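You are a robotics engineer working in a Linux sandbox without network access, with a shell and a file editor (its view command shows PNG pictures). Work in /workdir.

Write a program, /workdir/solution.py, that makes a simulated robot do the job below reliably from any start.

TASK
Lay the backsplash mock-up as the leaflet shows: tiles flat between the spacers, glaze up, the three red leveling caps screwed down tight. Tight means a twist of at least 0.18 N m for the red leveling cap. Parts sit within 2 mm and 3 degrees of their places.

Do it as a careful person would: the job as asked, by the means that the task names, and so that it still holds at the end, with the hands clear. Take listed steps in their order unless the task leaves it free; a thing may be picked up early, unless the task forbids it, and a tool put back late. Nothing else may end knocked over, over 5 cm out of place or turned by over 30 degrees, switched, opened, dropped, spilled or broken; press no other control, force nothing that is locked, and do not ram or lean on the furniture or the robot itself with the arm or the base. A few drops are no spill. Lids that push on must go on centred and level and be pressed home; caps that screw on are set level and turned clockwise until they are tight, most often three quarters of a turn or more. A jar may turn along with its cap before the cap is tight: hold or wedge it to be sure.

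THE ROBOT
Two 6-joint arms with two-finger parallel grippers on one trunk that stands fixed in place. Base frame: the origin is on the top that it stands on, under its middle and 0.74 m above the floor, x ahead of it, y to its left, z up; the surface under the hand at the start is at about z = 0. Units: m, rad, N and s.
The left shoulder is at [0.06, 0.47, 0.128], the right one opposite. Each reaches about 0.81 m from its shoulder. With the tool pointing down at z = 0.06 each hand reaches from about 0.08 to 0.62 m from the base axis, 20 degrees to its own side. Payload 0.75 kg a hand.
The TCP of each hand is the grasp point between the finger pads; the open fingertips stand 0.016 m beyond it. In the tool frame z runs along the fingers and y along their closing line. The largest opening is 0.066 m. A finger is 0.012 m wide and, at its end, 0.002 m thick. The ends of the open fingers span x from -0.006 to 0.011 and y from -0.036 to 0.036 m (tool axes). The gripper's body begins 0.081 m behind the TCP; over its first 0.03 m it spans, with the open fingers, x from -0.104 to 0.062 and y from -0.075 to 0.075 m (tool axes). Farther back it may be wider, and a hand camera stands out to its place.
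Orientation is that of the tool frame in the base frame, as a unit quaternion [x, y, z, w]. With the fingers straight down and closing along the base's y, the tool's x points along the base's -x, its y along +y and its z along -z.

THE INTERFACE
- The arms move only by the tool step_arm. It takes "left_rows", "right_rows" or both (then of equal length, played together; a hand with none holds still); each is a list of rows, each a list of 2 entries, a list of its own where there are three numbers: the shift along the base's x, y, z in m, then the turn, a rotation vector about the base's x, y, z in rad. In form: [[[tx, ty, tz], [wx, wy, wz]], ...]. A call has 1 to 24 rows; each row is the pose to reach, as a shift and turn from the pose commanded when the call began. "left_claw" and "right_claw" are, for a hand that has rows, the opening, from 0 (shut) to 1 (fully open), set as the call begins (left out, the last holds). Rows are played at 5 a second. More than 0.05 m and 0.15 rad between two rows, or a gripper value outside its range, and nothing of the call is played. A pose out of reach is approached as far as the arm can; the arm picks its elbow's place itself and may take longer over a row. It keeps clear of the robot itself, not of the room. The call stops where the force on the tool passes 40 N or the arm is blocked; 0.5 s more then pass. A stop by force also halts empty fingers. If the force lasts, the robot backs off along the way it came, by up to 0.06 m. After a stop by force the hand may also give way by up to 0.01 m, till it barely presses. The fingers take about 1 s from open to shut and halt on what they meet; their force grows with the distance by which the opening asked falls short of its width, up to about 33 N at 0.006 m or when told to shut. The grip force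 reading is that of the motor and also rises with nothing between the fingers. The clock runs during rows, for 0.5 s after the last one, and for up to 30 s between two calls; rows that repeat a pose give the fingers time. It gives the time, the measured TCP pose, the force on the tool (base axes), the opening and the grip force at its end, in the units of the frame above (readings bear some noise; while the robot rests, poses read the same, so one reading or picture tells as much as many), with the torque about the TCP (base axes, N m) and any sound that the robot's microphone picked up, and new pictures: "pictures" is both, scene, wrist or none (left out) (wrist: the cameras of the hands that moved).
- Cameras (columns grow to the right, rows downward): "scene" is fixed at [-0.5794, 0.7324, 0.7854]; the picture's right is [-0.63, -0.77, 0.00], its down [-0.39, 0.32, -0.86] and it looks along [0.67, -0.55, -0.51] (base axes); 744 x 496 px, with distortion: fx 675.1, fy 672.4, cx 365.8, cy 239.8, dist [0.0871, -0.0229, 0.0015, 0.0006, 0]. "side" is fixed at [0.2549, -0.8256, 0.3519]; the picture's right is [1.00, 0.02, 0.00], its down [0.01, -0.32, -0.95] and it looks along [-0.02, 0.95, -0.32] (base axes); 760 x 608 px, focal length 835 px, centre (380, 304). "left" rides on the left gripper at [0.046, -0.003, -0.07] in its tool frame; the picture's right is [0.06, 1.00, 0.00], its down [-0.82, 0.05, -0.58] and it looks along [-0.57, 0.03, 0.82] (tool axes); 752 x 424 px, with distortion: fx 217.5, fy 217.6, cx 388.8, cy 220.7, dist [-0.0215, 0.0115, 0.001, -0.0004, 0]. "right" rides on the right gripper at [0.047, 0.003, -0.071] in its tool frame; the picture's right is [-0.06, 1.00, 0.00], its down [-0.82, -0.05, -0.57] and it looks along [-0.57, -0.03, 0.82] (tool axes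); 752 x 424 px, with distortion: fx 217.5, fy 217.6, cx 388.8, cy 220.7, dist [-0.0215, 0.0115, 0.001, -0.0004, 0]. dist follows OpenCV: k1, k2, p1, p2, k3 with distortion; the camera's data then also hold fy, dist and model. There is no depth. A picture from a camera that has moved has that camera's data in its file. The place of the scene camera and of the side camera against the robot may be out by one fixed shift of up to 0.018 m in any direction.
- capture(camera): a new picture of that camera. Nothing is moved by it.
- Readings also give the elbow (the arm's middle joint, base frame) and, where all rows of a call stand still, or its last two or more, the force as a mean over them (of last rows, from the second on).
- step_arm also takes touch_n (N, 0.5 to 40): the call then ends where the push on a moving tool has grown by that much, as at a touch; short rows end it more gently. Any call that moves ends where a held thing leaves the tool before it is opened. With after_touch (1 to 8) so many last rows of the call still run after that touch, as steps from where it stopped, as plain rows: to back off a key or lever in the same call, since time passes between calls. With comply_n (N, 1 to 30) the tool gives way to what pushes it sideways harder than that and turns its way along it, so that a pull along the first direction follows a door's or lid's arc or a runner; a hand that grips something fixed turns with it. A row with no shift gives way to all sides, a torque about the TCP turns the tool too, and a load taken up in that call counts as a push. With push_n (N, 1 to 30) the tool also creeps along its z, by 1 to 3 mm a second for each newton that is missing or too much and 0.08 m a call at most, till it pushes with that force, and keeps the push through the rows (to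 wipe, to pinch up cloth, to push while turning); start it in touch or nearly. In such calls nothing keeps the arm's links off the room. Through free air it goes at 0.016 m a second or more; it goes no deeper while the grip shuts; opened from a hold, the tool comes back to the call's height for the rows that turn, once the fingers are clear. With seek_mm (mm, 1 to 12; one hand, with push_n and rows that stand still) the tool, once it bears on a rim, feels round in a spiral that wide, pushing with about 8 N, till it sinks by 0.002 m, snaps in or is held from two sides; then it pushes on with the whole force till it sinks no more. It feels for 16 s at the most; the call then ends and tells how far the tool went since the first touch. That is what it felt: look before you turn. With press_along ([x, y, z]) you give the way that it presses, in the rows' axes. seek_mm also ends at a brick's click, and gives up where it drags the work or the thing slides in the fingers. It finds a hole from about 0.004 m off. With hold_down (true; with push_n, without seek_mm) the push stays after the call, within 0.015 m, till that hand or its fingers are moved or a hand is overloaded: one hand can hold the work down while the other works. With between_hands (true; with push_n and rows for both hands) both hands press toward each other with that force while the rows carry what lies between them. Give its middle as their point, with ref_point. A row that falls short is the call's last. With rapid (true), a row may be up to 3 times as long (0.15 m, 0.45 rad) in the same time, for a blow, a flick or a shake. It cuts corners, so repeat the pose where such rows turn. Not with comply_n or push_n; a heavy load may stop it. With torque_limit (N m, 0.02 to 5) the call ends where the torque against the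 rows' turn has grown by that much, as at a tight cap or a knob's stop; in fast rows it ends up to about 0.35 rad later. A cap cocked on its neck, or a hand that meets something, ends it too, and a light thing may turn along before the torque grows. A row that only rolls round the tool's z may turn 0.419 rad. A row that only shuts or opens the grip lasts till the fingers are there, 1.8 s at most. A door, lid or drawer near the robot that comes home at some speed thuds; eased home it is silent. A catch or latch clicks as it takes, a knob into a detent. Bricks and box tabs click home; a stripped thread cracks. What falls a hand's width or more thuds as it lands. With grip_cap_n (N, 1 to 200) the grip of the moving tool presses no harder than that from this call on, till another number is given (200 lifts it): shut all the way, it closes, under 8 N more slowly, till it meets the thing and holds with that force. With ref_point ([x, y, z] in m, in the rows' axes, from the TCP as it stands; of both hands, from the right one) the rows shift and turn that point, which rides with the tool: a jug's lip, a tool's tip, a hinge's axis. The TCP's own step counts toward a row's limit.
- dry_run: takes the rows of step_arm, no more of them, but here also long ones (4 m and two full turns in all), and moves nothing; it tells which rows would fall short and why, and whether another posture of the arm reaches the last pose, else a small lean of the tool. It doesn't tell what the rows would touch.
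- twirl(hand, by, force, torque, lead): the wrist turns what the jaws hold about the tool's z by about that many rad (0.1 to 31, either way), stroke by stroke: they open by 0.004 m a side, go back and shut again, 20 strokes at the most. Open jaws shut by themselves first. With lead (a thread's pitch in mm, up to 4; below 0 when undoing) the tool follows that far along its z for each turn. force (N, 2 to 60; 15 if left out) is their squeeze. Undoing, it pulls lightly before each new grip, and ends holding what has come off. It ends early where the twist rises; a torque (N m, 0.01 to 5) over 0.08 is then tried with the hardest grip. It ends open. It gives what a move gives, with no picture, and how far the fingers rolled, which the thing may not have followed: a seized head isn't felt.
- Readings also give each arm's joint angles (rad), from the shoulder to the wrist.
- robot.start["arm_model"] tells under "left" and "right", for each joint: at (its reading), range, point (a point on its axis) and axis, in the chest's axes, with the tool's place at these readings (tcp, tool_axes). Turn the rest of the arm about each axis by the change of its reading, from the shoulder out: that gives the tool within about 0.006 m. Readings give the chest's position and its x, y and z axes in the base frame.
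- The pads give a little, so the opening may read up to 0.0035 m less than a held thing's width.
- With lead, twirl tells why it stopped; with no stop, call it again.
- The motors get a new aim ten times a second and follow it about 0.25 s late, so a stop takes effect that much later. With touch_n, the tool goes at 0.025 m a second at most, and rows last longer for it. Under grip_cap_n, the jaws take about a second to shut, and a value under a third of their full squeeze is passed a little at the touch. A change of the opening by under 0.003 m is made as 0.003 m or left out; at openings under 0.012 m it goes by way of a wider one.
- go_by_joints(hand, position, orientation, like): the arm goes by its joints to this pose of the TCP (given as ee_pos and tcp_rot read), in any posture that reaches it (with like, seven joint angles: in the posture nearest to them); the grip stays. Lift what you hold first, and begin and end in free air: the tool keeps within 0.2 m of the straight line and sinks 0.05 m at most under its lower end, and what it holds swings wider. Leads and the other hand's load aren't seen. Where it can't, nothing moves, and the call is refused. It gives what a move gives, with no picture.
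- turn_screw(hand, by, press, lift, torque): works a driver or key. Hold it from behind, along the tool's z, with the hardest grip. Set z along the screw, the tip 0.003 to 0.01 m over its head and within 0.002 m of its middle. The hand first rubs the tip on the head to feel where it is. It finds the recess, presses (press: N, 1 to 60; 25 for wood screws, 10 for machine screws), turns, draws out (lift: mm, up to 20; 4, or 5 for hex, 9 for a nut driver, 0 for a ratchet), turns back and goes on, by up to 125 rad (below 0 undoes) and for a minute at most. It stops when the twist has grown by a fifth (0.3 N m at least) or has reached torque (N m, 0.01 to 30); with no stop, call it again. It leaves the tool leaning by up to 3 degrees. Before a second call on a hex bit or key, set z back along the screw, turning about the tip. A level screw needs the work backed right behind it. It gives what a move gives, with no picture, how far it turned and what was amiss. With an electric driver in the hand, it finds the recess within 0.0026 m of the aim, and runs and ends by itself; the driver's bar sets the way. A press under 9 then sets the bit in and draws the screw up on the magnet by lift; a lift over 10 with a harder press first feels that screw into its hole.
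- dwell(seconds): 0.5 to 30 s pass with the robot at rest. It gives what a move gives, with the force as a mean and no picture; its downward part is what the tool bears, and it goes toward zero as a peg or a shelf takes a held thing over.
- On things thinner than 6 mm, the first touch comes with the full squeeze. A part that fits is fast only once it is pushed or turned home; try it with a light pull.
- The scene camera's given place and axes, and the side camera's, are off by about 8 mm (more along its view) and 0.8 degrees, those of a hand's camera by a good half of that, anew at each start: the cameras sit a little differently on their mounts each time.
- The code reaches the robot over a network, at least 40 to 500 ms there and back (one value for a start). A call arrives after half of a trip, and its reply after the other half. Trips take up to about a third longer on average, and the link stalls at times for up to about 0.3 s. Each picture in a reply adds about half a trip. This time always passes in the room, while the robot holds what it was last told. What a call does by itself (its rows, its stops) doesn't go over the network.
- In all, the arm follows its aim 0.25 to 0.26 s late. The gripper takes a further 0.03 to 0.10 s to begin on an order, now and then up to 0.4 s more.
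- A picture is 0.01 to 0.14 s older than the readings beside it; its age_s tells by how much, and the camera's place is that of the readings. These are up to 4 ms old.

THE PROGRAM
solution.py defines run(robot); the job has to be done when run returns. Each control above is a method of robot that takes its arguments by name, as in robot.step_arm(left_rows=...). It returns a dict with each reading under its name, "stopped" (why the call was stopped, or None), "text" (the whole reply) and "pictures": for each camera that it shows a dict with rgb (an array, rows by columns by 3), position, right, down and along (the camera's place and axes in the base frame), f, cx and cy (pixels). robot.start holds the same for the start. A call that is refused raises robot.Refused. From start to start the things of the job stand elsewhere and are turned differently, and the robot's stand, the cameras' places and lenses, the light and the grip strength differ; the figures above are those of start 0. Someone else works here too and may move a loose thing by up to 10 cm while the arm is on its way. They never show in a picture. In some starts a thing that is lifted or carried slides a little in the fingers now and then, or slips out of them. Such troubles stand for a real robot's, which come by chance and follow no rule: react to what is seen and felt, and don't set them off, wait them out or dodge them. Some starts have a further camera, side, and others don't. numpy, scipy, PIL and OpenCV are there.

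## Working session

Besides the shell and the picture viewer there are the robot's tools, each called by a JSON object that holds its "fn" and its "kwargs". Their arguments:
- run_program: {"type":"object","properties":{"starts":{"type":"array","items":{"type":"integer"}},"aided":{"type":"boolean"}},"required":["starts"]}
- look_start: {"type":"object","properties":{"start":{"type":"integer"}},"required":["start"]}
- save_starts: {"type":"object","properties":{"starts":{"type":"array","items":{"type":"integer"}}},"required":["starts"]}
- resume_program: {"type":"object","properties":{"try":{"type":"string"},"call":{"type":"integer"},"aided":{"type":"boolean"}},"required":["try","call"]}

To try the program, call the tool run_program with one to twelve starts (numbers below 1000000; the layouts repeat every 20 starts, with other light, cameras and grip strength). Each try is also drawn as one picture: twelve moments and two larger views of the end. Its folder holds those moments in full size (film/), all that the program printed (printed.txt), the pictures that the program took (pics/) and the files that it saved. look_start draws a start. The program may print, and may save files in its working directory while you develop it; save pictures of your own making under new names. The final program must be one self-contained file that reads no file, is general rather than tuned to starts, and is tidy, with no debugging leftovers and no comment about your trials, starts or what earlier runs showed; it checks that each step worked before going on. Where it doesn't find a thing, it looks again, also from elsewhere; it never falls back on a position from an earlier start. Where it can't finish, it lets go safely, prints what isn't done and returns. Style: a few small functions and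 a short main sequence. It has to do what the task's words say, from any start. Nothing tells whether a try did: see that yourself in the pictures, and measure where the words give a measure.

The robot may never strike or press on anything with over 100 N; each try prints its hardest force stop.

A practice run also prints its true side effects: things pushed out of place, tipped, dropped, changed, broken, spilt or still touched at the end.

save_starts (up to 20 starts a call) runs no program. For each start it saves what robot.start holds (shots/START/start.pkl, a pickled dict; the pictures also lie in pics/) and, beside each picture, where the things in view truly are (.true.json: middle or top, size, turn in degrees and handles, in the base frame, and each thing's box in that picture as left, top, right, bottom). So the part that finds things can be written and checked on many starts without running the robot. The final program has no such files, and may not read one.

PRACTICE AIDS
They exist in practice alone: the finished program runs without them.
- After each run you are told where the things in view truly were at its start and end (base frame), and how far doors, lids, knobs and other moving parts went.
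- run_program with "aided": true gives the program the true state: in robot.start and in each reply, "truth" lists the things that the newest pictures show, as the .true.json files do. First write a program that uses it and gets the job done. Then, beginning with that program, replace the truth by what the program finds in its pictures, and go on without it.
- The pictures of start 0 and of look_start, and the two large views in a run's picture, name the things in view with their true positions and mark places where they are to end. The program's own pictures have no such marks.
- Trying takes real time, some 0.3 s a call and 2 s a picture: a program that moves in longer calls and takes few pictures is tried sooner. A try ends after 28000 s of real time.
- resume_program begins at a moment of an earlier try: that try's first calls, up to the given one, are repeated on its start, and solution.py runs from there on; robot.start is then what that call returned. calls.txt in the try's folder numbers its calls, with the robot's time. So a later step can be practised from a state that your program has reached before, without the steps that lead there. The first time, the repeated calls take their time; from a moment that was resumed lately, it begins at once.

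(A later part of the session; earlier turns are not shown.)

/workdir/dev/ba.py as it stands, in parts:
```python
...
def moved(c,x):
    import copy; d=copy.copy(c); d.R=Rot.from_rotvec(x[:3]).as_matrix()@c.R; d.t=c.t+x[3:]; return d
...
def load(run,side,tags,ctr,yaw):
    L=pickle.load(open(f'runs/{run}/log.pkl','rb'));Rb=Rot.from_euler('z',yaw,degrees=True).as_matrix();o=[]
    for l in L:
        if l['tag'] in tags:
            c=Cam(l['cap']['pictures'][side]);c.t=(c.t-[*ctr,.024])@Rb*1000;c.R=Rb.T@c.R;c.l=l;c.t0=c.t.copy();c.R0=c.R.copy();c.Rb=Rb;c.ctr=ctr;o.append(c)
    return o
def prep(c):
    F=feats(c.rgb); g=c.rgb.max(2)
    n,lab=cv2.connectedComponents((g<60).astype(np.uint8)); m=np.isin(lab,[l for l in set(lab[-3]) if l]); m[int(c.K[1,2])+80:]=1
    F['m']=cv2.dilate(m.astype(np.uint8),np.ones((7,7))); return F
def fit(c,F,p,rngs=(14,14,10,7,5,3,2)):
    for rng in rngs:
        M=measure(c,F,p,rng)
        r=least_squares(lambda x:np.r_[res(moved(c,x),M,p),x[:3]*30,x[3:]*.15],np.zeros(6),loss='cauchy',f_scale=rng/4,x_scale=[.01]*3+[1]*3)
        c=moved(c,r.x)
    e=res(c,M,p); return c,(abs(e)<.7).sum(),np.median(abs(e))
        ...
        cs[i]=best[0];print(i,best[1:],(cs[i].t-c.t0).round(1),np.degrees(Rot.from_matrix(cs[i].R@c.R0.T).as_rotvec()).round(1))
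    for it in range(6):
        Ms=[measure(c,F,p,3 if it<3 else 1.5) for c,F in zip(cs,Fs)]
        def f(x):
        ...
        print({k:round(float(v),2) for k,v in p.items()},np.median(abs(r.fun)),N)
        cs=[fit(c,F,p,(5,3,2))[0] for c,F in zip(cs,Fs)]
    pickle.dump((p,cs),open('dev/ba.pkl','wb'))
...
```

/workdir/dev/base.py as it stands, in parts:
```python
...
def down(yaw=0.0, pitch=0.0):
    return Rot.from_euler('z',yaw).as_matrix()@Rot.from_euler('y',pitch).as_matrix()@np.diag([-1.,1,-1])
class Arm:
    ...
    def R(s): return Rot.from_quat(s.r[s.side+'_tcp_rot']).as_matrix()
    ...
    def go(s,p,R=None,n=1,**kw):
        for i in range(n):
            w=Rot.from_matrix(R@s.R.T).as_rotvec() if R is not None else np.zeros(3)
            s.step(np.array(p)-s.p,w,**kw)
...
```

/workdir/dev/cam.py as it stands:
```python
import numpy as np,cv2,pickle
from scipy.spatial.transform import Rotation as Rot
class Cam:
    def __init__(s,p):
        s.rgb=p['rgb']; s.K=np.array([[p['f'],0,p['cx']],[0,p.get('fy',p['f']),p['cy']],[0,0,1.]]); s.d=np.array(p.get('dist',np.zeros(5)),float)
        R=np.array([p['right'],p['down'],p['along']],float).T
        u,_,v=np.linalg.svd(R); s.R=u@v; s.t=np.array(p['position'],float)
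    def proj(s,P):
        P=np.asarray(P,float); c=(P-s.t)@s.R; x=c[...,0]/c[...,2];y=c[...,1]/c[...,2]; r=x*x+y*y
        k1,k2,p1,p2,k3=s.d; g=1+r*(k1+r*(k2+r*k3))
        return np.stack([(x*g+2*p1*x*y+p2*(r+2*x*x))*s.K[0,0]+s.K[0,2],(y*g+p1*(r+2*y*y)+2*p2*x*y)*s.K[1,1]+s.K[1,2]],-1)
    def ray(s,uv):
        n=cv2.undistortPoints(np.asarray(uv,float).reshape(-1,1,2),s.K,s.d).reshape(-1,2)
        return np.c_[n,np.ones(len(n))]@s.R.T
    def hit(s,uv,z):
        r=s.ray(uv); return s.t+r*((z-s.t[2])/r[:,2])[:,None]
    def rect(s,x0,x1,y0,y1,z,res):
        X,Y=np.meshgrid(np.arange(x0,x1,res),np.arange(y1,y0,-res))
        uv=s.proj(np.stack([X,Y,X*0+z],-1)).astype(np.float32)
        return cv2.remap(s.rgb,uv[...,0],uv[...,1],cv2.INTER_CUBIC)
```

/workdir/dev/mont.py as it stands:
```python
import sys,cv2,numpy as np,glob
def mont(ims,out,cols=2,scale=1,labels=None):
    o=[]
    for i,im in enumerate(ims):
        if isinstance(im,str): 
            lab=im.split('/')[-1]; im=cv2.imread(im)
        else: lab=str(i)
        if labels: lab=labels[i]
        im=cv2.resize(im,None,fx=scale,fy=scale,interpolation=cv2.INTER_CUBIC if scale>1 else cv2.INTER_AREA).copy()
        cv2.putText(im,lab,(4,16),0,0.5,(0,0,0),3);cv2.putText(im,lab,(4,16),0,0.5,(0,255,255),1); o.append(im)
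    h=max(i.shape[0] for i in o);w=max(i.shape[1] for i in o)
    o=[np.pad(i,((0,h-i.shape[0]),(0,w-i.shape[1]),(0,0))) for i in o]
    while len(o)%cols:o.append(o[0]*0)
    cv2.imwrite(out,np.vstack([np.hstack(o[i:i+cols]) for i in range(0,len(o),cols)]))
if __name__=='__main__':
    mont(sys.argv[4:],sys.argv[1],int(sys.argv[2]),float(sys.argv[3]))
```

View /workdir/pics/a.png

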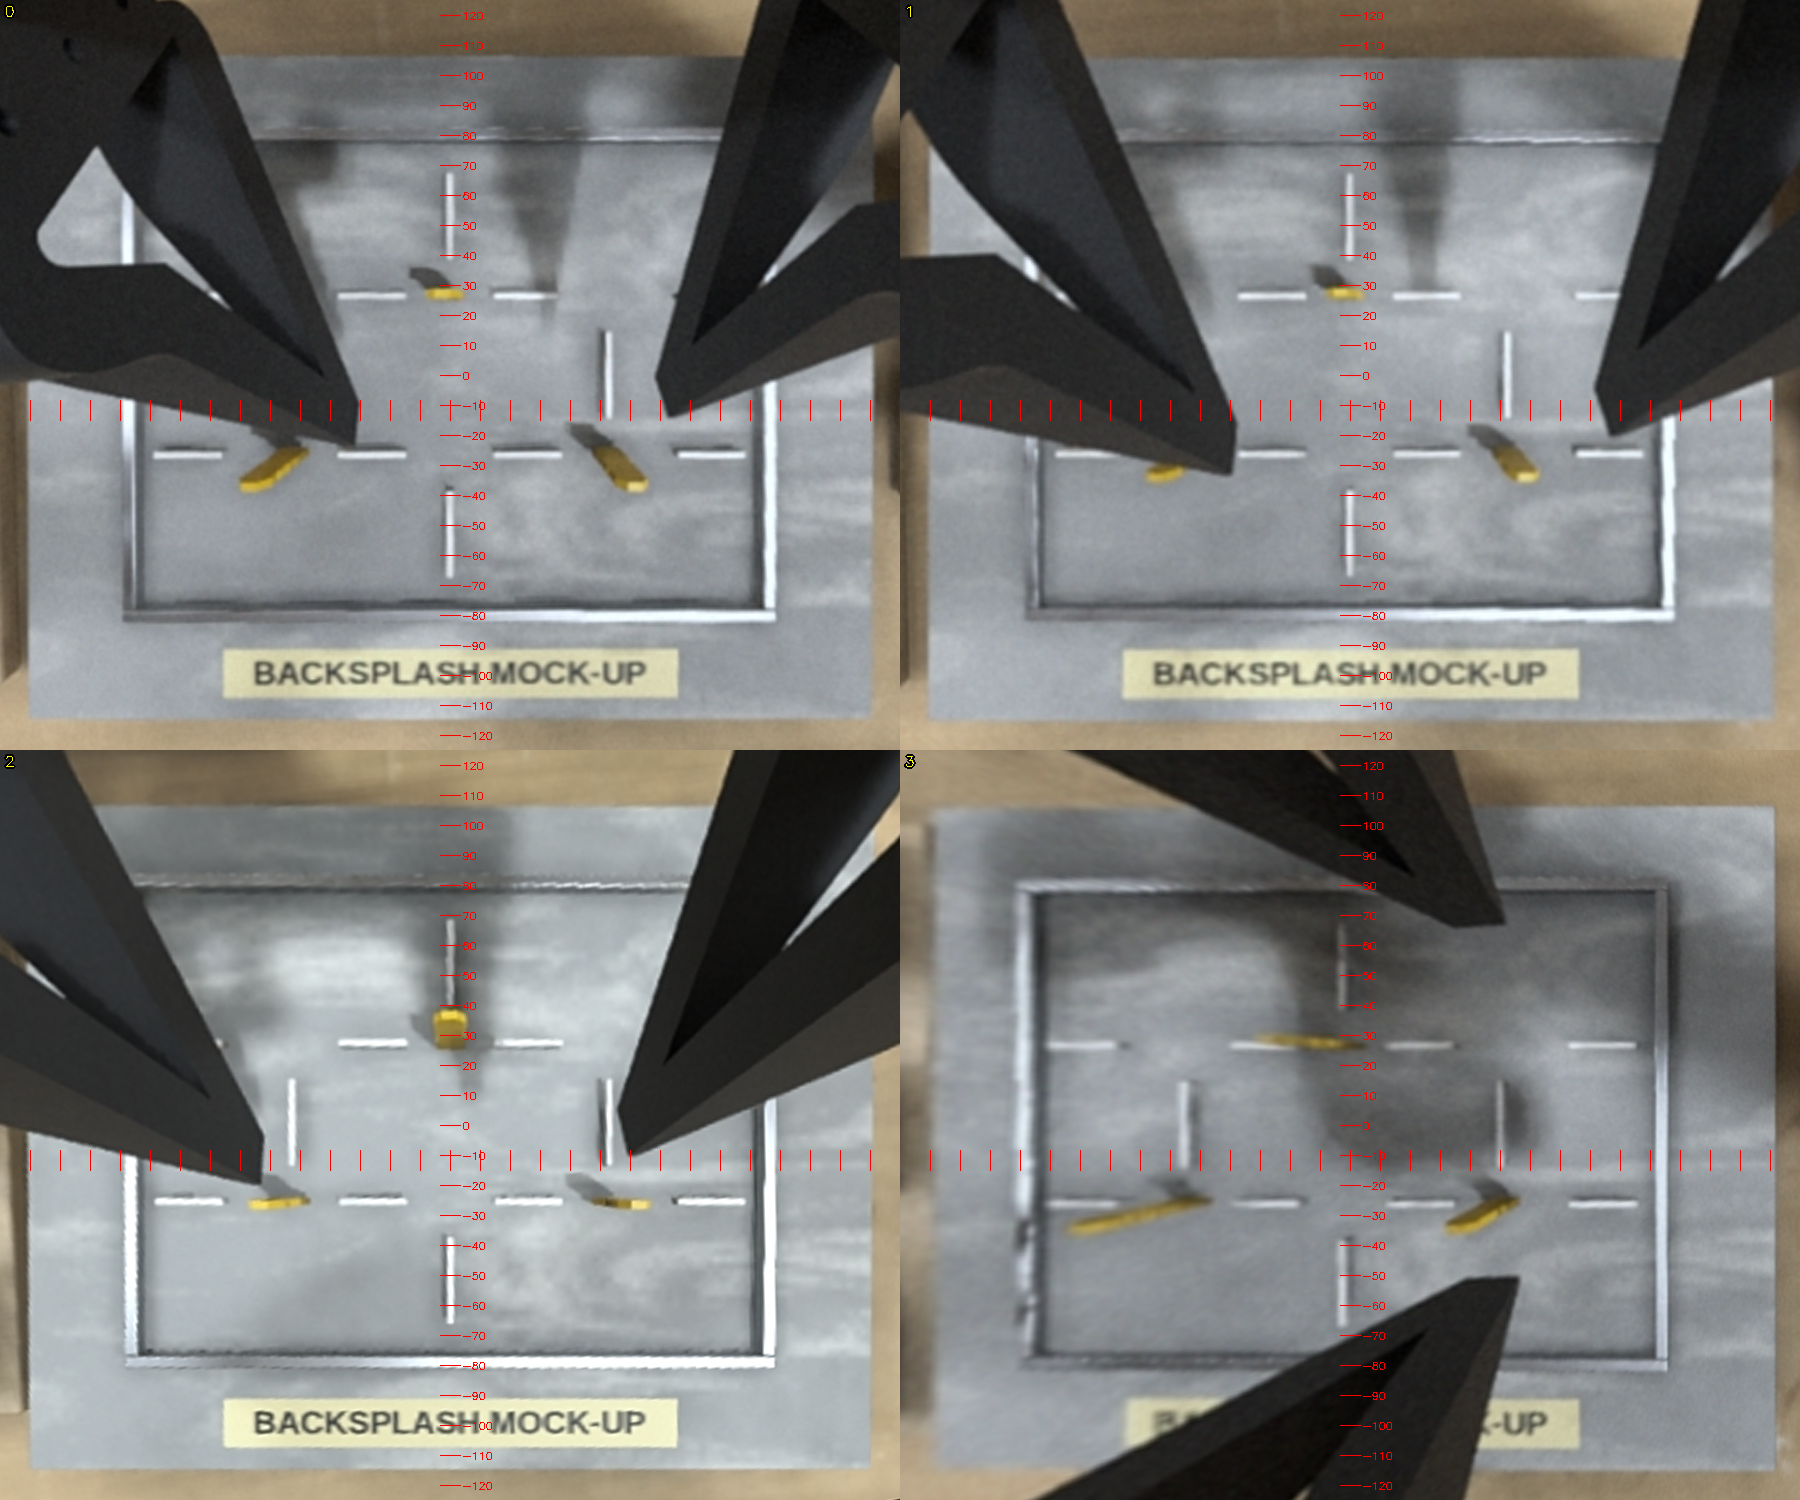

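```bash
cd /workdir; sed -i 's/^P0=.*/P0=dict(y0=4.,py=25.7,px=51.3,sw=1.,sh=4.,h1=25.1,h2=84.3,hl=11.,vl=14.,vy=51.5,tx=101.,ty=75.7,tw=4.,th=5.,lx=75.,ly0=-103.,ly1=-87.)/; s/for it in range(6)/for it in range(5)/; s/3 if it<3 else 1.5/2 if it<2 else 1.25/; s/(5,3,2))\[0\]/(2,1.5))[0]/' dev/ba.py; time python3 dev/ba.py
```

```text
0 (np.int64(234), np.float64(0.23451792183075784)) [-4.4 -4.2 -2.7] [-1.4 -0.3  2.1]
1 (np.int64(202), np.float64(0.2112669741533142)) [-3.7 -3.3 -2.6] [-1.6 -0.3  2.3]
2 (np.int64(175), np.float64(0.25221869767848815)) [-3.9 -3.  -2.7] [-1.7 -0.3  2.4]
3 (np.int64(158), np.float64(0.27453642026769565)) [-3.6 -2.7 -2.7] [-1.6 -0.3  2.2]
4 (np.int64(139), np.float64(0.17778716036764045)) [-4.3 -1.1 -2.4] [-2.2 -0.3  2.3]
5 (np.int64(222), np.float64(0.282637279760423)) [-5.  -3.3 -0.6] [-1.2  0.4  1.5]
6 (np.int64(196), np.float64(0.22693532907306513)) [-3.8 -3.2 -2.9] [-1.6 -0.3  2.3]
7 (np.int64(177), np.float64(0.16124157040299528)) [-4.4 -2.2 -2.6] [-2.  -0.3  2.3]
8 (np.int64(163), np.float64(0.22320924177673843)) [4.8 0.7 9.2] [-2.4 -1.3 -0.3]
9 (np.int64(220), np.float64(0.23851363387872404)) [ 8.2 -0.3  8.6] [-2.2 -0.9 -0.2]
10 (np.int64(204), np.float64(0.2007882544981437)) [10.1  2.3  8.1] [-2.4 -0.7 -0.3]
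11 (np.int64(212), np.float64(0.20344055874711847)) [11.2  7.   5. ] [-3.2 -0.4 -0.4]
12 (np.int64(243), np.float64(0.18804852918236123)) [8.7 9.8 3.6] [-3.6 -0.7 -0.3]
13 (np.int64(189), np.float64(0.19788307115290027)) [10.   2.5  7.8] [-2.5 -0.8 -0.3]
14 (np.int64(166), np.float64(0.2563436804821651)) [4.7 0.4 9.3] [-2.5 -1.3 -0.3]
15 (np.int64(164), np.float64(0.27189073685011317)) [2.  2.2 7. ] [-2.5 -1.6 -0.3]
16 (np.int64(199), np.float64(0.23718053358995833)) [2.5 5.3 6.1] [-2.8 -1.4 -0.1]
17 (np.int64(171), np.float64(0.22858235927855086)) [4.8 0.9 9.5] [-2.5 -1.2 -0.3]
18 (np.int64(85), np.float64(0.38754233276891703)) [ 7.5 -4.7  0.8] [ 0.2 -1.2 -2.6]
19 (np.int64(65), np.float64(0.2995490797580101)) [ 4.8 -0.8  4.1] [-2.  -2.  -1.9]
20 (np.int64(194), np.float64(0.24072224624883276)) [4.6 1.7 8.4] [-2.5 -1.5 -0.4]
21 (np.int64(195), np.float64(0.28348654693270403)) [9.9 1.2 7.3] [-2.5 -0.6 -0.6]
22 (np.int64(112), np.float64(0.3125529401447895)) [13.8  1.6  3.1] [-2.4  1.1 -0.9]
23 (np.int64(103), np.float64(0.22433098519870015)) [13.   1.1  5.6] [-2.4 -0.4 -1.2]
24 (np.int64(166), np.float64(0.2973736740562385)) [10.   0.6  7.4] [-2.5 -0.5 -0.7]
25 (np.int64(249), np.float64(0.20771545860698037)) [ 8.8  8.2 11.7] [-2.2 -0.3  1.3]
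26 (np.int64(215), np.float64(0.15600493437943835)) [ 7.6 12.5 12. ] [-2.4  0.1  1.2]
27 (np.int64(213), np.float64(0.22667291908591447)) [ 9.8 10.8 11.2] [-2.  -0.   1.6]
28 (np.int64(199), np.float64(0.2739081017655972)) [ 5.5 -0.2  9.1] [-2.3 -1.3  0.1]
{'y0': 4.23, 'py': 25.69, 'px': 51.29, 'sw': 0.99, 'sh': 4.88, 'h1': 25.14, 'h2': 84.37, 'hl': 10.87, 'vl': 13.82, 'vy': 51.31, 'tx': 101.19, 'ty': 75.54, 'tw': 3.81, 'th': 4.68, 'lx': 75.17, 'ly0': -102.8, 'ly1': -86.73} 0.15623290734487544 5922
{'y0': 4.39, 'py': 25.61, 'px': 51.15, 'sw': 1.01, 'sh': 5.17, 'h1': 25.12, 'h2': 84.24, 'hl': 10.8, 'vl': 13.79, 'vy': 51.16, 'tx': 101.29, 'ty': 75.48, 'tw': 3.7, 'th': 4.67, 'lx': 75.23, 'ly0': -102.67, 'ly1': -86.62} 0.1461162513250242 5934
{'y0': 4.53, 'py': 25.58, 'px': 51.09, 'sw': 1.02, 'sh': 5.28, 'h1': 25.1, 'h2': 84.18, 'hl': 10.79, 'vl': 13.79, 'vy': 51.1, 'tx': 101.28, 'ty': 75.48, 'tw': 3.62, 'th': 4.8, 'lx': 75.25, 'ly0': -102.6, 'ly1': -86.53} 0.13217118674237394 5829
{'y0': 4.65, 'py': 25.57, 'px': 51.07, 'sw': 1.02, 'sh': 5.3, 'h1': 25.1, 'h2': 84.16, 'hl': 10.79, 'vl': 13.78, 'vy': 51.09, 'tx': 101.27, 'ty': 75.52, 'tw': 3.56, 'th': 4.93, 'lx': 75.29, 'ly0': -102.56, 'ly1': -86.46} 0.12685126190200463 5830
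{'y0': 4.74, 'py': 25.57, 'px': 51.07, 'sw': 1.02, 'sh': 5.29, 'h1': 25.09, 'h2': 84.16, 'hl': 10.79, 'vl': 13.78, 'vy': 51.09, 'tx': 101.29, 'ty': 75.58, 'tw': 3.5, 'th': 5.01, 'lx': 75.32, 'ly0': -102.54, 'ly1': -86.4} 0.12332905711407907 5832
real	0m56.678s
user	0m56.341s
sys	0m0.265s
```

View /workdir/pics/a.png

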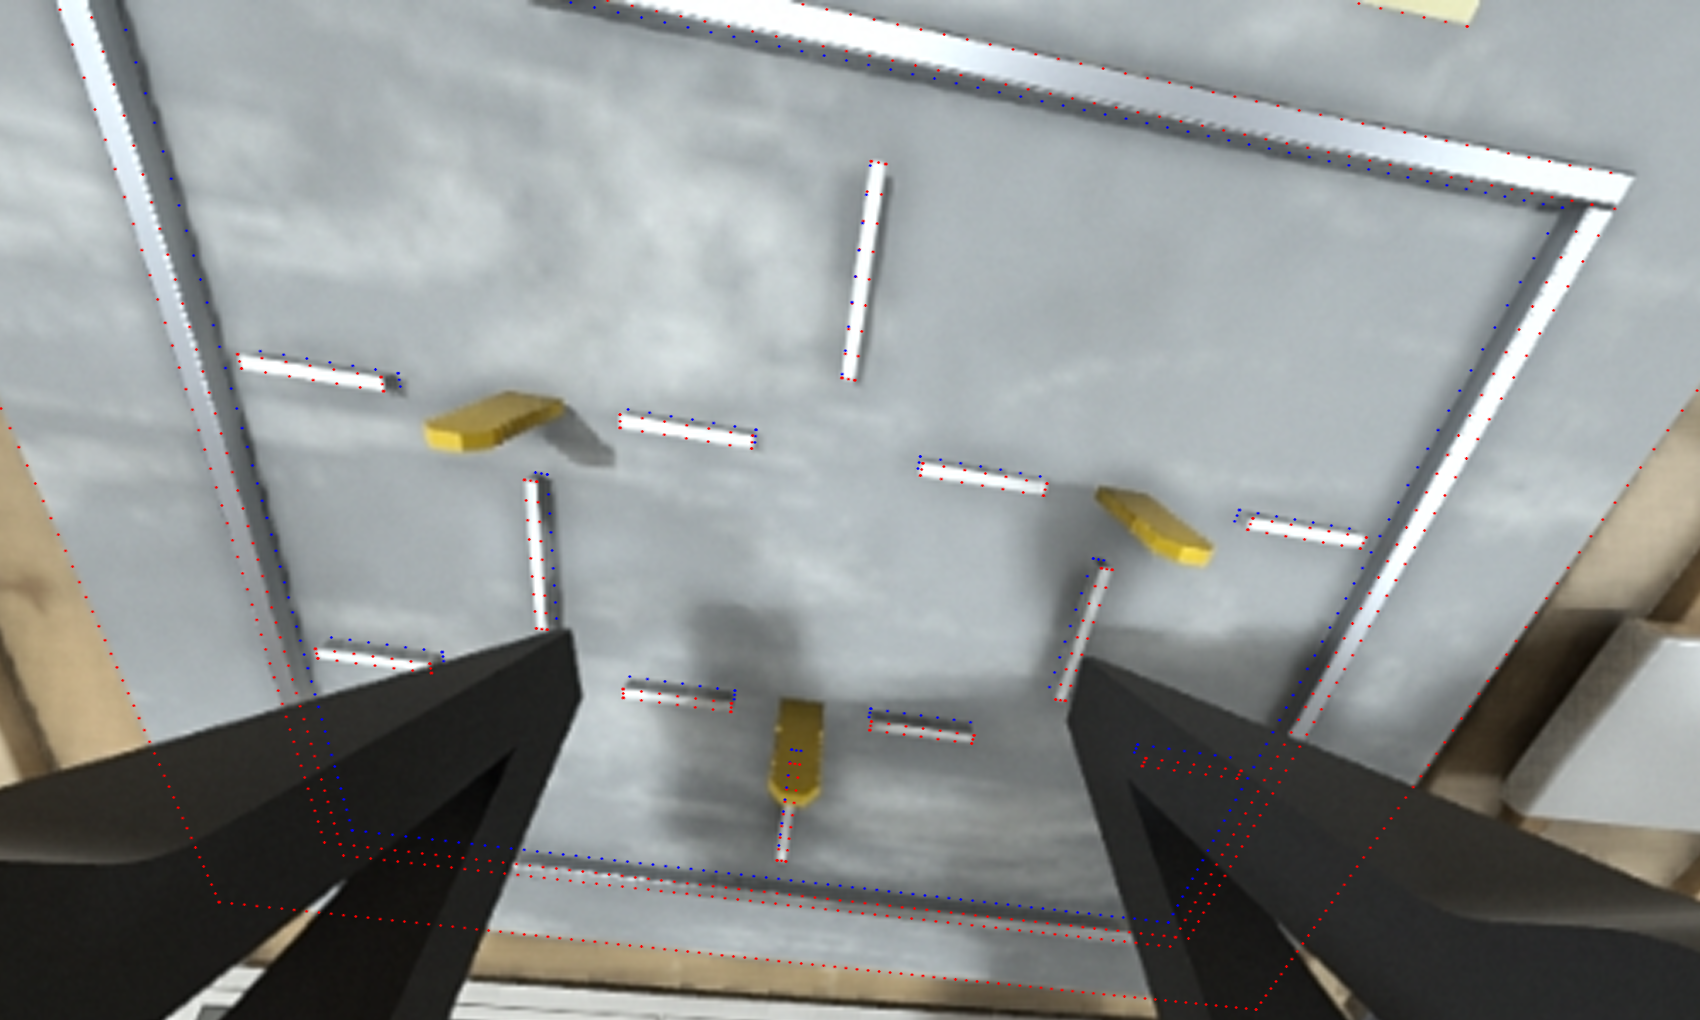

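```bash
cd /workdir; python3 - <<'E'
import sys; sys.path.insert(0,'dev')
from ba import *
np.set_printoptions(suppress=True,linewidth=200)
p,cs=pickle.load(open('dev/ba.pkl','rb'))
ss=load('004_start0','right',['small'],(.29,.007),-94)
for c in ss:
    d=moved(c,np.r_[np.radians([-2.5,-.6,-.6]),10,1,7]); d,n,m=fit(d,prep(c),p,(6,4,3,2,1.5))
    # tip point: true minus read
    st=c.l['state'];tcp=(np.array(st['right_ee_pos'])-[.29,.007,.024])@c.Rb*1000
    loc=(tcp-c.t0)@c.R0; tr=d.t+d.R@loc
    print(n,round(m,2),(c.Rb@tcp).round(1),(c.Rb@(tr-tcp)).round(2),np.degrees(c.Rb@Rot.from_matrix(d.R@c.R0.T).as_rotvec()).round(2),st['right_joint angles'])
L=pickle.load(open('runs/004_start0/log.pkl','rb'))
ims=[l['cap']['pictures']['right']['rgb'][140:300,250:530,::-1] for l in L if l['tag']=='open']
print([l['state']['right_opening'] for l in L if l['tag']=='open'])
mont([(255*(i/255.)**0.6).astype(np.uint8) for i in ims[:6]],'pics/a.png',2,3.2)
E
```

```text
181 0.12 [ 11.2 -37.8  77.5] [ -0.3  -10.91   6.77] [-0.52  2.9  -0.63] [1.072, 0.541, 0.0, 1.206, -0.01, 1.393, -0.49]
182 0.12 [ 12.3 -38.1  78. ] [ -0.22 -10.81   7.13] [-0.48  2.91 -0.61] [1.07, 0.541, 0.0, 1.206, -0.01, 1.393, -0.492]
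181 0.13 [ 14.2 -38.   80.2] [ -0.27 -10.94   6.77] [-0.47  2.9  -0.62] [1.066, 0.541, 0.0, 1.201, -0.01, 1.395, -0.496]
178 0.12 [ 17.2 -38.4  82.1] [ -0.43 -11.07   6.75] [-0.47  2.9  -0.59] [1.061, 0.541, 0.0, 1.194, -0.01, 1.398, -0.501]
175 0.13 [ 17.3 -38.2  82.4] [ -0.48 -11.14   6.75] [-0.45  2.88 -0.59] [1.061, 0.541, 0.0, 1.192, -0.01, 1.4, -0.501]
183 0.11 [ 16.3 -37.9  82.5] [ -0.46 -11.28   6.85] [-0.45  2.85 -0.59] [1.063, 0.541, 0.0, 1.192, -0.01, 1.4, -0.499]
174 0.13 [ 13.7 -37.9  80.5] [ -0.42 -11.1    6.92] [-0.49  2.91 -0.61] [1.068, 0.541, 0.0, 1.199, -0.01, 1.398, -0.496]
183 0.12 [ 12.  -38.1  78.7] [ -0.48 -11.22   6.72] [-0.49  2.9  -0.63] [1.072, 0.539, 0.0, 1.206, -0.01, 1.395, -0.492]
181 0.14 [ 11.1 -37.6  79.1] [ -0.42 -10.92   6.66] [-0.52  2.9  -0.62] [1.073, 0.539, 0.0, 1.206, -0.01, 1.393, -0.49]
180 0.1 [ 10.6 -35.3  82.5] [ -0.41 -11.13   6.75] [-0.52  2.89 -0.62] [1.077, 0.539, 0.0, 1.196, -0.01, 1.398, -0.487]
202 0.12 [ 11.5 -33.6  85.8] [ -0.34 -11.15   6.74] [-0.47  2.91 -0.54] [1.077, 0.539, 0.0, 1.183, -0.01, 1.403, -0.487]
205 0.12 [ 10.9 -31.7  86. ] [ -0.22 -11.57   6.47] [-0.49  2.93 -0.53] [1.079, 0.545, 0.0, 1.175, -0.01, 1.407, -0.485]
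205 0.15 [ 10.9 -31.5  86. ] [ -0.16 -11.5    6.51] [-0.49  2.93 -0.53] [1.08, 0.545, 0.0, 1.173, -0.012, 1.407, -0.485]
182 0.12 [ 10.3 -32.6  84.1] [ -0.48 -11.08   6.78] [-0.53  2.84 -0.56] [1.08, 0.545, 0.0, 1.18, -0.012, 1.405, -0.485]
186 0.14 [ 10.1 -35.2  79.9] [ -0.54 -11.07   6.56] [-0.51  2.89 -0.61] [1.077, 0.545, 0.0, 1.196, -0.012, 1.4, -0.485]
188 0.12 [  9.9 -36.8  78.1] [ -0.2  -10.88   6.68] [-0.5   2.88 -0.64] [1.077, 0.543, 0.0, 1.203, -0.012, 1.396, -0.487]
180 0.11 [ 10.1 -37.1  78.3] [ -0.21 -10.88   6.67] [-0.5   2.89 -0.63] [1.075, 0.543, 0.0, 1.204, -0.012, 1.395, -0.487]
185 0.11 [  9.8 -37.6  78.5] [ -0.34 -10.87   6.83] [-0.51  2.9  -0.64] [1.075, 0.541, 0.0, 1.204, -0.012, 1.4, -0.487]
180 0.14 [  9.4 -38.5  79.5] [ -0.39 -10.97   7.01] [-0.51  2.89 -0.64] [1.075, 0.541, 0.0, 1.203, -0.012, 1.405, -0.487]
179 0.11 [  9.4 -38.6  81.2] [ -0.36 -10.99   6.96] [-0.51  2.88 -0.63] [1.075, 0.539, 0.0, 1.199, -0.012, 1.412, -0.487]
185 0.13 [  9.6 -38.5  82.2] [ -0.58 -10.67   6.77] [-0.49  2.92 -0.64] [1.075, 0.538, 0.0, 1.197, -0.012, 1.412, -0.487]
184 0.12 [ 10.  -38.   82.5] [ -0.46 -11.     6.77] [-0.49  2.9  -0.61] [1.075, 0.538, 0.0, 1.197, -0.012, 1.41, -0.487]
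181 0.12 [ 10.4 -37.2  82.7] [ -0.34 -10.96   6.79] [-0.5   2.9  -0.59] [1.075, 0.538, 0.0, 1.197, -0.012, 1.405, -0.487]
186 0.12 [ 10.7 -36.6  81.5] [ -0.18 -11.17   6.69] [-0.49  2.89 -0.64] [1.075, 0.536, 0.0, 1.203, -0.012, 1.395, -0.487]
[0.0659, 0.053, 0.0401, 0.026, 0.0129, 0.0, 0.026, 0.0481, 0.0659]
```

View /workdir/pics/a.png

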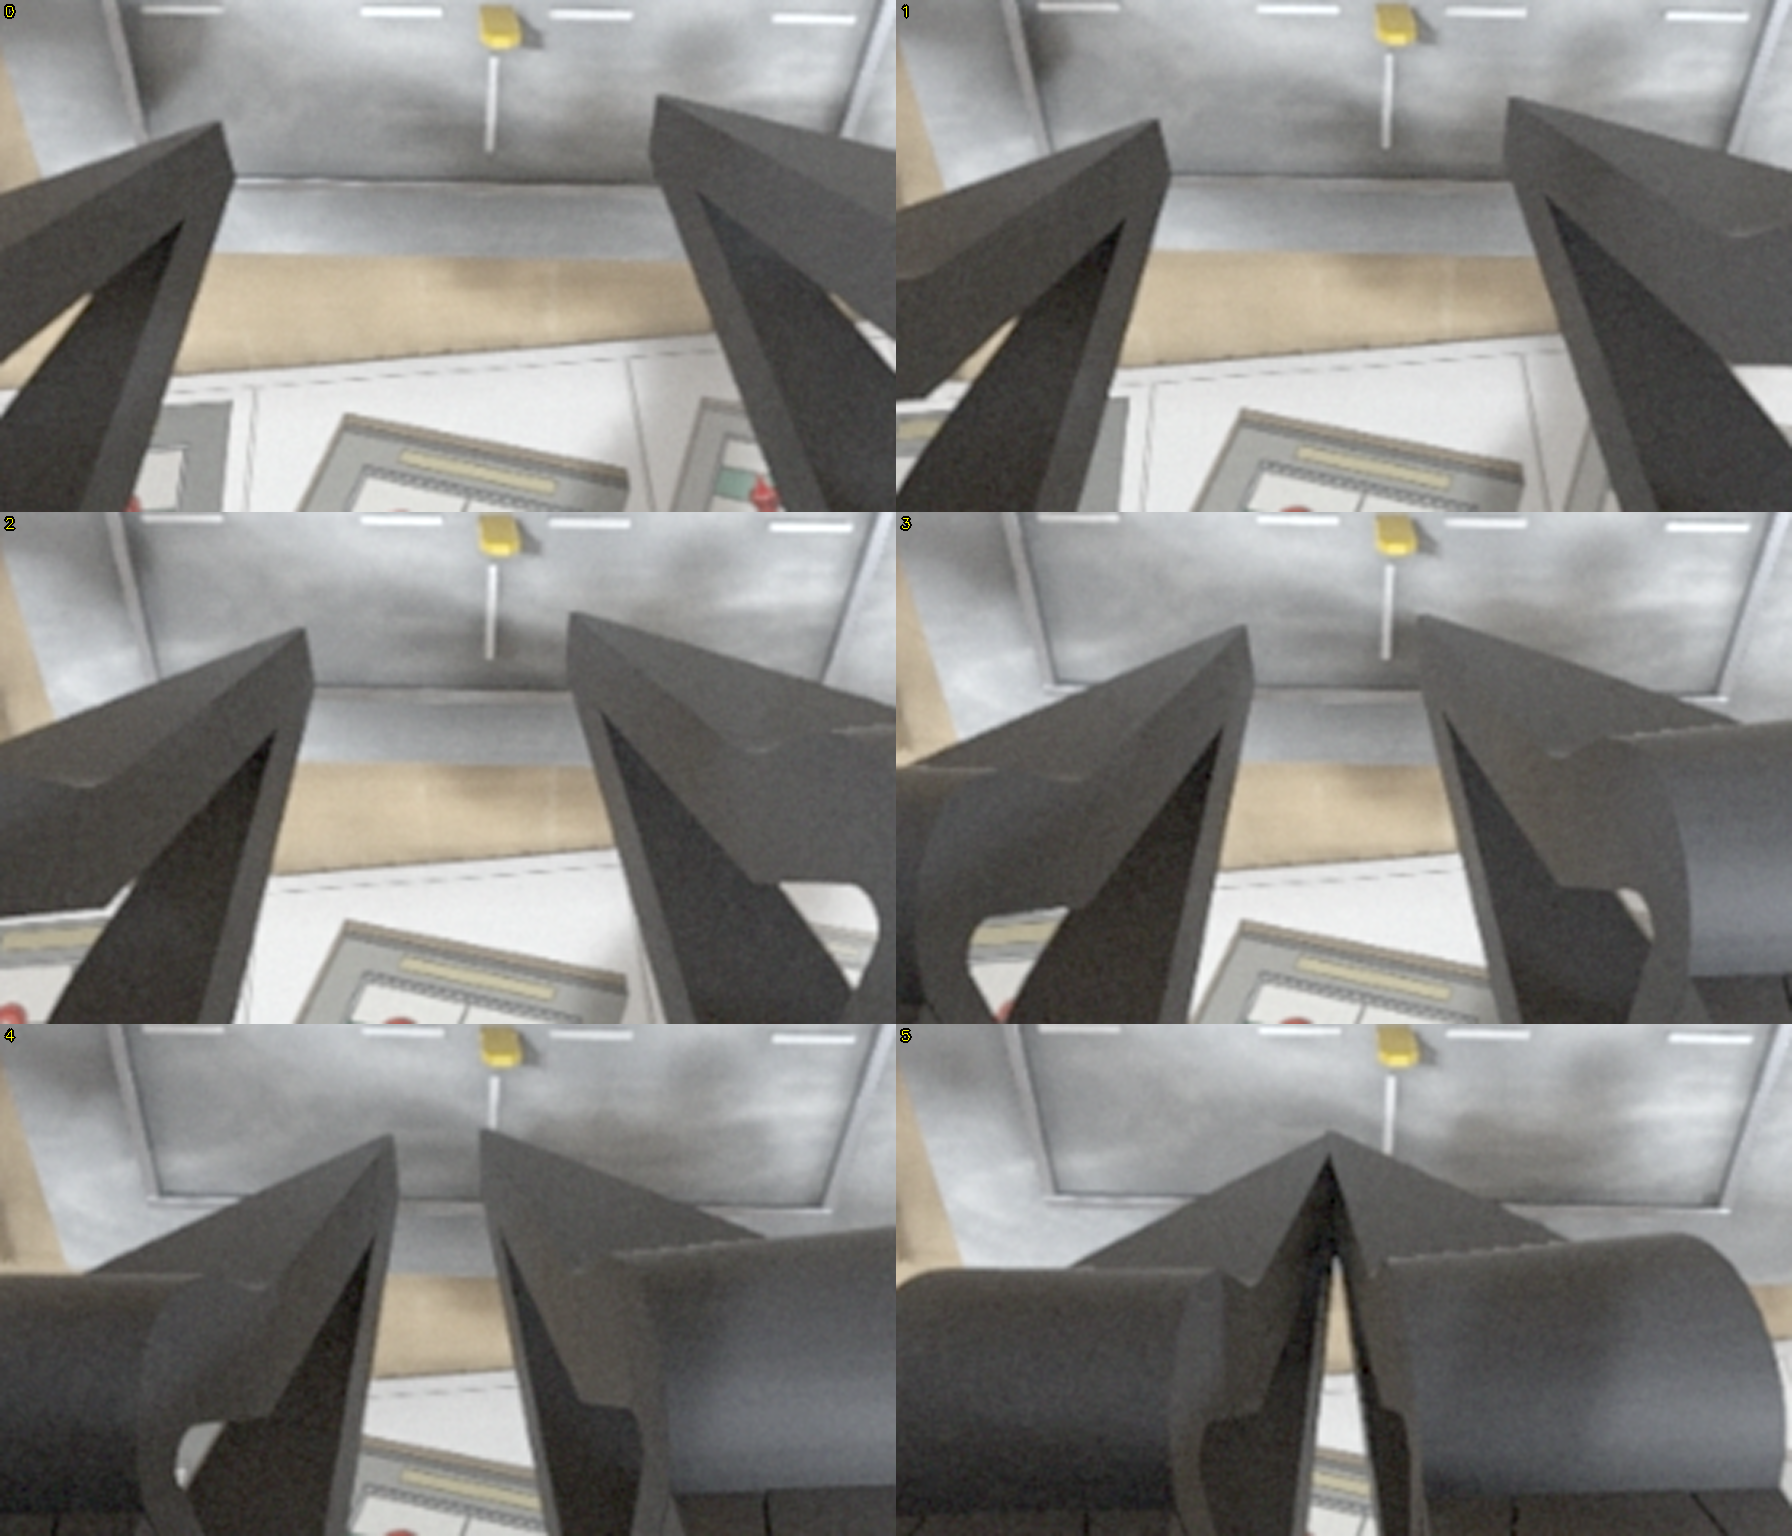

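```bash
cd /workdir; cat > dev/e3.py <<'E'
def jac(robot,side,q):
    m=robot.start['arm_model'][side];R=np.eye(3);t=np.zeros(3);ax=[];pt=[]
    for a,p,q0,qq in zip(m['axis'],m['point'],m['at'],q):
        a=np.array(a,float);p=np.array(p,float)
        if not a.any(): continue
        ax.append(R@a);pt.append(R@p+t);r=Rot.from_rotvec(a*(qq-q0)).as_matrix();t=t+R@(p-r@p);R=R@r
    tcp=R@m['tcp']+t
    return np.array([np.r_[np.cross(a,tcp-p),a] for a,p in zip(ax,pt)]).T
def run(robot):
    np.set_printoptions(suppress=True,linewidth=200)
    L=Arm(robot,'left');R=Arm(robot,'right')
    L.go([0.25,0.33,0.2],down())
    R.go([0.32,-0.03,0.10],down(1.57),n=3)
    J=jac(robot,'right',R.r['right_joint angles']);Ji=np.linalg.inv(J);print(J.round(3))
    R.show=lambda tag='':None
    p0,R0=R.p,R.R;cmd=np.zeros(6)
    def rd(): return np.r_[R.p-p0,Rot.from_matrix(R.R@R0.T).as_rotvec()]
    def send(rows):
        nonlocal cmd
        R.r=robot.step_arm(right_rows=[[list((r-cmd)[:3]),list((r-cmd)[3:])] for r in rows]);cmd=rows[-1]
    D=[]
    sc=np.array([1,1.5,1.5,2,1.5,1.5])*1e-3
    seq=list(range(1,11))+list(range(9,-11,-1))+list(range(-9,11))+list(range(9,-1,-1))
    for k in seq:
        send([J@(sc*k)]);D.append((sc*k,Ji@rd(),R.r['right_joint angles'],J.T@np.r_[R.f,R.r['right_moment']]))
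    print('dither')
    amp=np.array([6,16,10,16,8,8])*1e-3
    for per in (1,2):
      for c in [(0,0,0),(0,0,0),(.3,0,0),(.6,0,0),(.9,0,0),(.9,.3,0),(.9,.6,0),(.9,.9,0),(.9,.9,.5),(.9,.9,1),(0,0,0)]:
        c=np.r_[np.array(c)*1e-3,0,0,0];n=22//per
        rows=[c+J@amp*(-1)**i*(1-i/n) for i in range(n) for _ in range(per)]+[c]
        send(rows);print(per,(c*1e3)[:3],((rd()-c)*1e3).round(1))
    pickle.dump(D,open('tri.pkl','wb'))
E
cat dev/base.py dev/e3.py > solution.py; python3 - <<'E'
import pickle
for s in range(20):
    d=pickle.load(open(f'/workdir/shots/{s}/start.pkl','rb'));p=d['pictures']['left'];q=d['pictures']['right']
    print(s,p['rgb'].shape,p['f'],q['f'],p['cx'],p['cy'],p.get('dist'))
E
```

```text
0 (424, 752, 3) 217.5 217.5 388.8 220.7 [-0.0215  0.0115  0.001  -0.0004  0.    ]
1 (424, 752, 3) 217.5 217.5 388.8 220.7 [-0.0215  0.0115  0.001  -0.0004  0.    ]
2 (424, 752, 3) 217.5 217.5 388.8 220.7 [-0.0215  0.0115  0.001  -0.0004  0.    ]
3 (424, 752, 3) 217.5 217.5 388.8 220.7 [-0.0215  0.0115  0.001  -0.0004  0.    ]
4 (424, 752, 3) 217.5 217.5 388.8 220.7 [-0.0215  0.0115  0.001  -0.0004  0.    ]
5 (424, 752, 3) 217.5 217.5 388.8 220.7 [-0.0215  0.0115  0.001  -0.0004  0.    ]
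6 (424, 752, 3) 217.5 217.5 388.8 220.7 [-0.0215  0.0115  0.001  -0.0004  0.    ]
7 (424, 752, 3) 217.5 217.5 388.8 220.7 [-0.0215  0.0115  0.001  -0.0004  0.    ]
8 (424, 752, 3) 217.5 217.5 388.8 220.7 [-0.0215  0.0115  0.001  -0.0004  0.    ]
9 (424, 752, 3) 217.5 217.5 388.8 220.7 [-0.0215  0.0115  0.001  -0.0004  0.    ]
10 (424, 752, 3) 217.5 217.5 388.8 220.7 [-0.0215  0.0115  0.001  -0.0004  0.    ]
11 (424, 752, 3) 217.5 217.5 388.8 220.7 [-0.0215  0.0115  0.001  -0.0004  0.    ]
12 (424, 752, 3) 217.5 217.5 388.8 220.7 [-0.0215  0.0115  0.001  -0.0004  0.    ]
13 (424, 752, 3) 217.5 217.5 388.8 220.7 [-0.0215  0.0115  0.001  -0.0004  0.    ]
14 (424, 752, 3) 217.5 217.5 388.8 220.7 [-0.0215  0.0115  0.001  -0.0004  0.    ]
15 (424, 752, 3) 217.5 217.5 388.8 220.7 [-0.0215  0.0115  0.001  -0.0004  0.    ]
16 (424, 752, 3) 217.5 217.5 388.8 220.7 [-0.0215  0.0115  0.001  -0.0004  0.    ]
17 (424, 752, 3) 217.5 217.5 388.8 220.7 [-0.0215  0.0115  0.001  -0.0004  0.    ]
18 (424, 752, 3) 217.5 217.5 388.8 220.7 [-0.0215  0.0115  0.001  -0.0004  0.    ]
19 (424, 752, 3) 217.5 217.5 388.8 220.7 [-0.0215  0.0115  0.001  -0.0004  0.    ]
```

{"fn": "run_program", "kwargs": {"starts": [0]}}

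```text
start 0: the program ran to its end; ended at 178 s after 86 calls; force stops 0; side effects: none; picture: runs/005_start0/film.png
truly, at the start (base frame, m): tile backer board middle [0.29, 0.007, 0.032], turned -94.0 degrees; white field tile middle [0.226, 0.373, 0.021], turned -92.0 degrees; white field tile middle [0.222, 0.241, 0.021], turned -92.0 degrees; white field tile middle [0.303, 0.238, 0.021], turned -92.0 degrees; white field tile middle [0.39, 0.367, 0.021], turned -92.0 degrees; green accent tile middle [0.308, 0.37, 0.021], turned -92.0 degrees; green half tile middle [0.337, -0.251, 0.021], turned 140.0 degrees; green half tile middle [0.341, -0.326, 0.021], turned -96.0 degrees; red leveling cap middle [0.269, -0.203, 0.026], turned -96.0 degrees; red leveling cap middle [0.261, -0.274, 0.026], turned -96.0 degrees; red leveling cap middle [0.253, -0.346, 0.026], turned -96.0 degrees; black accent tile middle [0.385, 0.235, 0.021], turned -92.0 degrees; small tile carrier middle [0.306, -0.279, 0.008], turned -96.0 degrees; wide tile carrier middle [0.306, 0.304, 0.008], turned -92.0 degrees; tile leaflet middle [0.56, -0.038, 0.133], turned -86.0 degrees; orange crew t-shirt middle [0.507, -0.418, 0.044], its own corners (two of the hem, then the upper outer ends) [[0.413, -0.425, 0.003], [0.517, -0.399, 0.002], [0.426, -0.546, 0.012], [0.438, -0.358, 0.001]], the middle of its top edge [0.617, -0.449, 0.005], 12% lying open
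truly, at the end (base frame, m): tile backer board middle [0.29, 0.007, 0.032], turned -94.0 degrees; white field tile middle [0.226, 0.373, 0.021], turned -92.0 degrees; white field tile middle [0.222, 0.241, 0.021], turned -92.0 degrees; white field tile middle [0.303, 0.238, 0.021], turned -92.0 degrees; white field tile middle [0.39, 0.367, 0.021], turned -92.0 degrees; green accent tile middle [0.308, 0.37, 0.021], turned -92.0 degrees; green half tile middle [0.337, -0.251, 0.021], turned 140.0 degrees; green half tile middle [0.341, -0.326, 0.021], turned -96.0 degrees; red leveling cap middle [0.269, -0.203, 0.026], turned -96.0 degrees; red leveling cap middle [0.261, -0.274, 0.026], turned -96.0 degrees; red leveling cap middle [0.253, -0.346, 0.026], turned -96.0 degrees; wide tile carrier middle [0.306, 0.304, 0.008], turned -92.0 degrees; tile leaflet middle [0.56, -0.038, 0.133], turned -86.0 degrees; black accent tile middle [0.385, 0.235, 0.021], turned -92.0 degrees; small tile carrier middle [0.306, -0.279, 0.008], turned -96.0 degrees; orange crew t-shirt middle [0.507, -0.418, 0.044], its own corners (two of the hem, then the upper outer ends) [[0.413, -0.425, 0.003], [0.517, -0.399, 0.002], [0.426, -0.546, 0.012], [0.438, -0.358, 0.001]], the middle of its top edge [0.617, -0.449, 0.005], 12% lying open
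 left t 1.9 p [0.2514, 0.3282, 0.2057] q [0.0, 1.0, -0.005, 0.002] F [2.2, -1.8, 0.9] M [-0.04, -0.15, 0.01] op 0.0659 0.0 None
 right t 5.0 p [0.3161, -0.0342, 0.0996] q [-0.706, 0.708, 0.003, -0.013] F [-4.3, -6.2, 0.6] M [-0.18, 0.07, 0.0] op 0.0659 0.1 None
 right t 5.9 p [0.3205, -0.029, 0.0995] q [0.708, -0.706, -0.004, 0.004] F [-2.8, -5.7, -1.0] M [-0.09, 0.16, -0.03] op 0.0659 0.0 None
 right t 6.8 p [0.3226, -0.0279, 0.0987] q [0.708, -0.707, 0.001, -0.003] F [2.3, 3.0, 2.2] M [-0.14, 0.13, 0.02] op 0.0659 0.0 None
[[-0.443 -0.015 -0.124 -0.17  -0.102  0.   ]
 [ 0.262 -0.025 -0.211  0.1   -0.172 -0.   ]
 [ 0.    -0.515 -0.298 -0.001 -0.001  0.   ]
 [ 0.    -0.861 -0.861  0.503 -0.861  0.005]
 [ 0.     0.509  0.509  0.851  0.508  0.003]
 [ 1.     0.     0.    -0.15  -0.003 -1.   ]]
dither
1 [0. 0. 0.] [-0.6 -1.  -5.4 -8.5  2.8 -4.3]
1 [0. 0. 0.] [-0.7 -0.5 -3.5 -4.2  1.4 -7.1]
1 [0.3 0.  0. ] [-0.3 -1.5 -4.1 -8.5 -0.  -4.3]
1 [0.6 0.  0. ] [-0.5 -0.4 -3.1 -1.4  1.4 -1.4]
1 [0.9 0.  0. ] [-0.1 -1.3 -2.4 -5.6 -0.  -4.3]
1 [0.9 0.3 0. ] [-0.3 -1.2 -2.7 -2.8 -2.8 -7.1]
1 [0.9 0.6 0. ] [-0.4 -0.5 -2.3 -1.4  1.4 -4.2]
1 [0.9 0.9 0. ] [ 0.  -0.9 -1.2 -2.8 -2.8 -1.4]
1 [0.9 0.9 0.5] [-0.3 -0.6 -1.9 -1.4 -1.4 -4.2]
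1 [0.9 0.9 1. ] [-0.6 -0.5 -1.6 -1.4 -1.4 -4.2]
1 [0. 0. 0.] [-0.5 -1.3 -3.2 -7.1  1.4 -4.3]
2 [0. 0. 0.] [-0.4 -1.7 -4.1 -8.5  2.8 -1.4]
2 [0. 0. 0.] [ 0.2 -1.  -3.2 -2.8 -0.  -4.3]
2 [0.3 0.  0. ] [ 0.8 -1.  -2.  -2.8 -0.  -4.3]
2 [0.6 0.  0. ] [-0.6 -0.3 -2.6 -2.8 -0.  -4.3]
2 [0.9 0.  0. ] [-1.3 -1.6 -3.2 -9.9  4.2 -7.1]
2 [0.9 0.3 0. ] [-0.5 -0.6 -3.3 -2.8  2.8 -4.2]
2 [0.9 0.6 0. ] [-1.3 -1.  -4.2 -9.9  1.4 -7.1]
2 [0.9 0.9 0. ] [-0.4 -1.4 -3.8 -7.1  4.2 -4.3]
2 [0.9 0.9 0.5] [-0.5 -1.3 -4.  -7.1  4.2 -4.3]
2 [0.9 0.9 1. ] [-0.6 -1.1 -3.7 -8.5 -0.  -7.1]
2 [0. 0. 0.] [-0.3 -1.5 -4.6 -9.9  1.4 -4.3]
```

```bash
cd /workdir; python3 - <<'E'
import pickle,numpy as np
np.set_printoptions(suppress=True,linewidth=220)
D=pickle.load(open('runs/005_start0/tri.pkl','rb'))
c=np.array([d[0] for d in D])*1e3;r=np.array([d[1] for d in D])*1e3;q=np.array([d[2] for d in D])[:,[0,1,3,4,5,6]]*1e3;t=np.array([d[3] for d in D])
import cv2
im=np.full((800,1500,3),255,np.uint8)
for j in range(6):
    ox,oy=250+500*(j%3),200+400*(j//3);s=9
    cv2.line(im,(ox-200,oy),(ox+200,oy),(200,200,200));cv2.line(im,(ox,oy-190),(ox,oy+190),(200,200,200));cv2.line(im,(ox-180,oy+180),(ox+180,oy-180),(200,200,200))
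    for v in range(-20,21,5): cv2.putText(im,str(v),(ox+s*v-5,oy+12),0,.35,(0,0,0))
    for y,col in((r[:,j],(255,0,0)),(q[:,j]-q[0,j]+r[0,j],(0,0,255))):
        P=np.c_[ox+s*c[:,j],oy-s*y].round().astype(np.int32);cv2.polylines(im,[P],False,col,1,cv2.LINE_AA)
        for p in P: cv2.circle(im,tuple(p),2,col,-1)
cv2.imwrite('pics/a.png',im)
for j in range(6): print(j,np.polyfit(c[:,j]-r[:,j],t[:,j],1), t[:,j].min().round(2),t[:,j].max().round(2))
print(q[:30,0],r[:30,0].round(1))
E
```

```text
0 [-0.00519898 -0.02992919] -0.63 0.61
1 [-0.03890238  0.09983843] -1.02 1.54
2 [-0.03968663 -0.29423876] -1.93 2.21
3 [-0.01011204 -0.00696131] -0.24 0.2
4 [-0.10609506  0.31959164] -1.56 1.39
5 [-0.00324278 -0.01231016] -0.05 0.06
[1037. 1037. 1037. 1042. 1042. 1042. 1042. 1042. 1044. 1045. 1045. 1045. 1045. 1045. 1044. 1042. 1042. 1040. 1040. 1038. 1038. 1035. 1035. 1033. 1033. 1031. 1031. 1030. 1028. 1028.] [ 0.6  0.5  0.9  4.7  4.9  5.6  5.6  5.9  7.8  8.7  9.2  9.   8.7  8.9  8.5  6.8  6.2  4.2  3.3  2.8  3.  -0.7 -1.4 -2.  -3.5 -5.5 -4.8 -7.  -8.4 -8.6]
```

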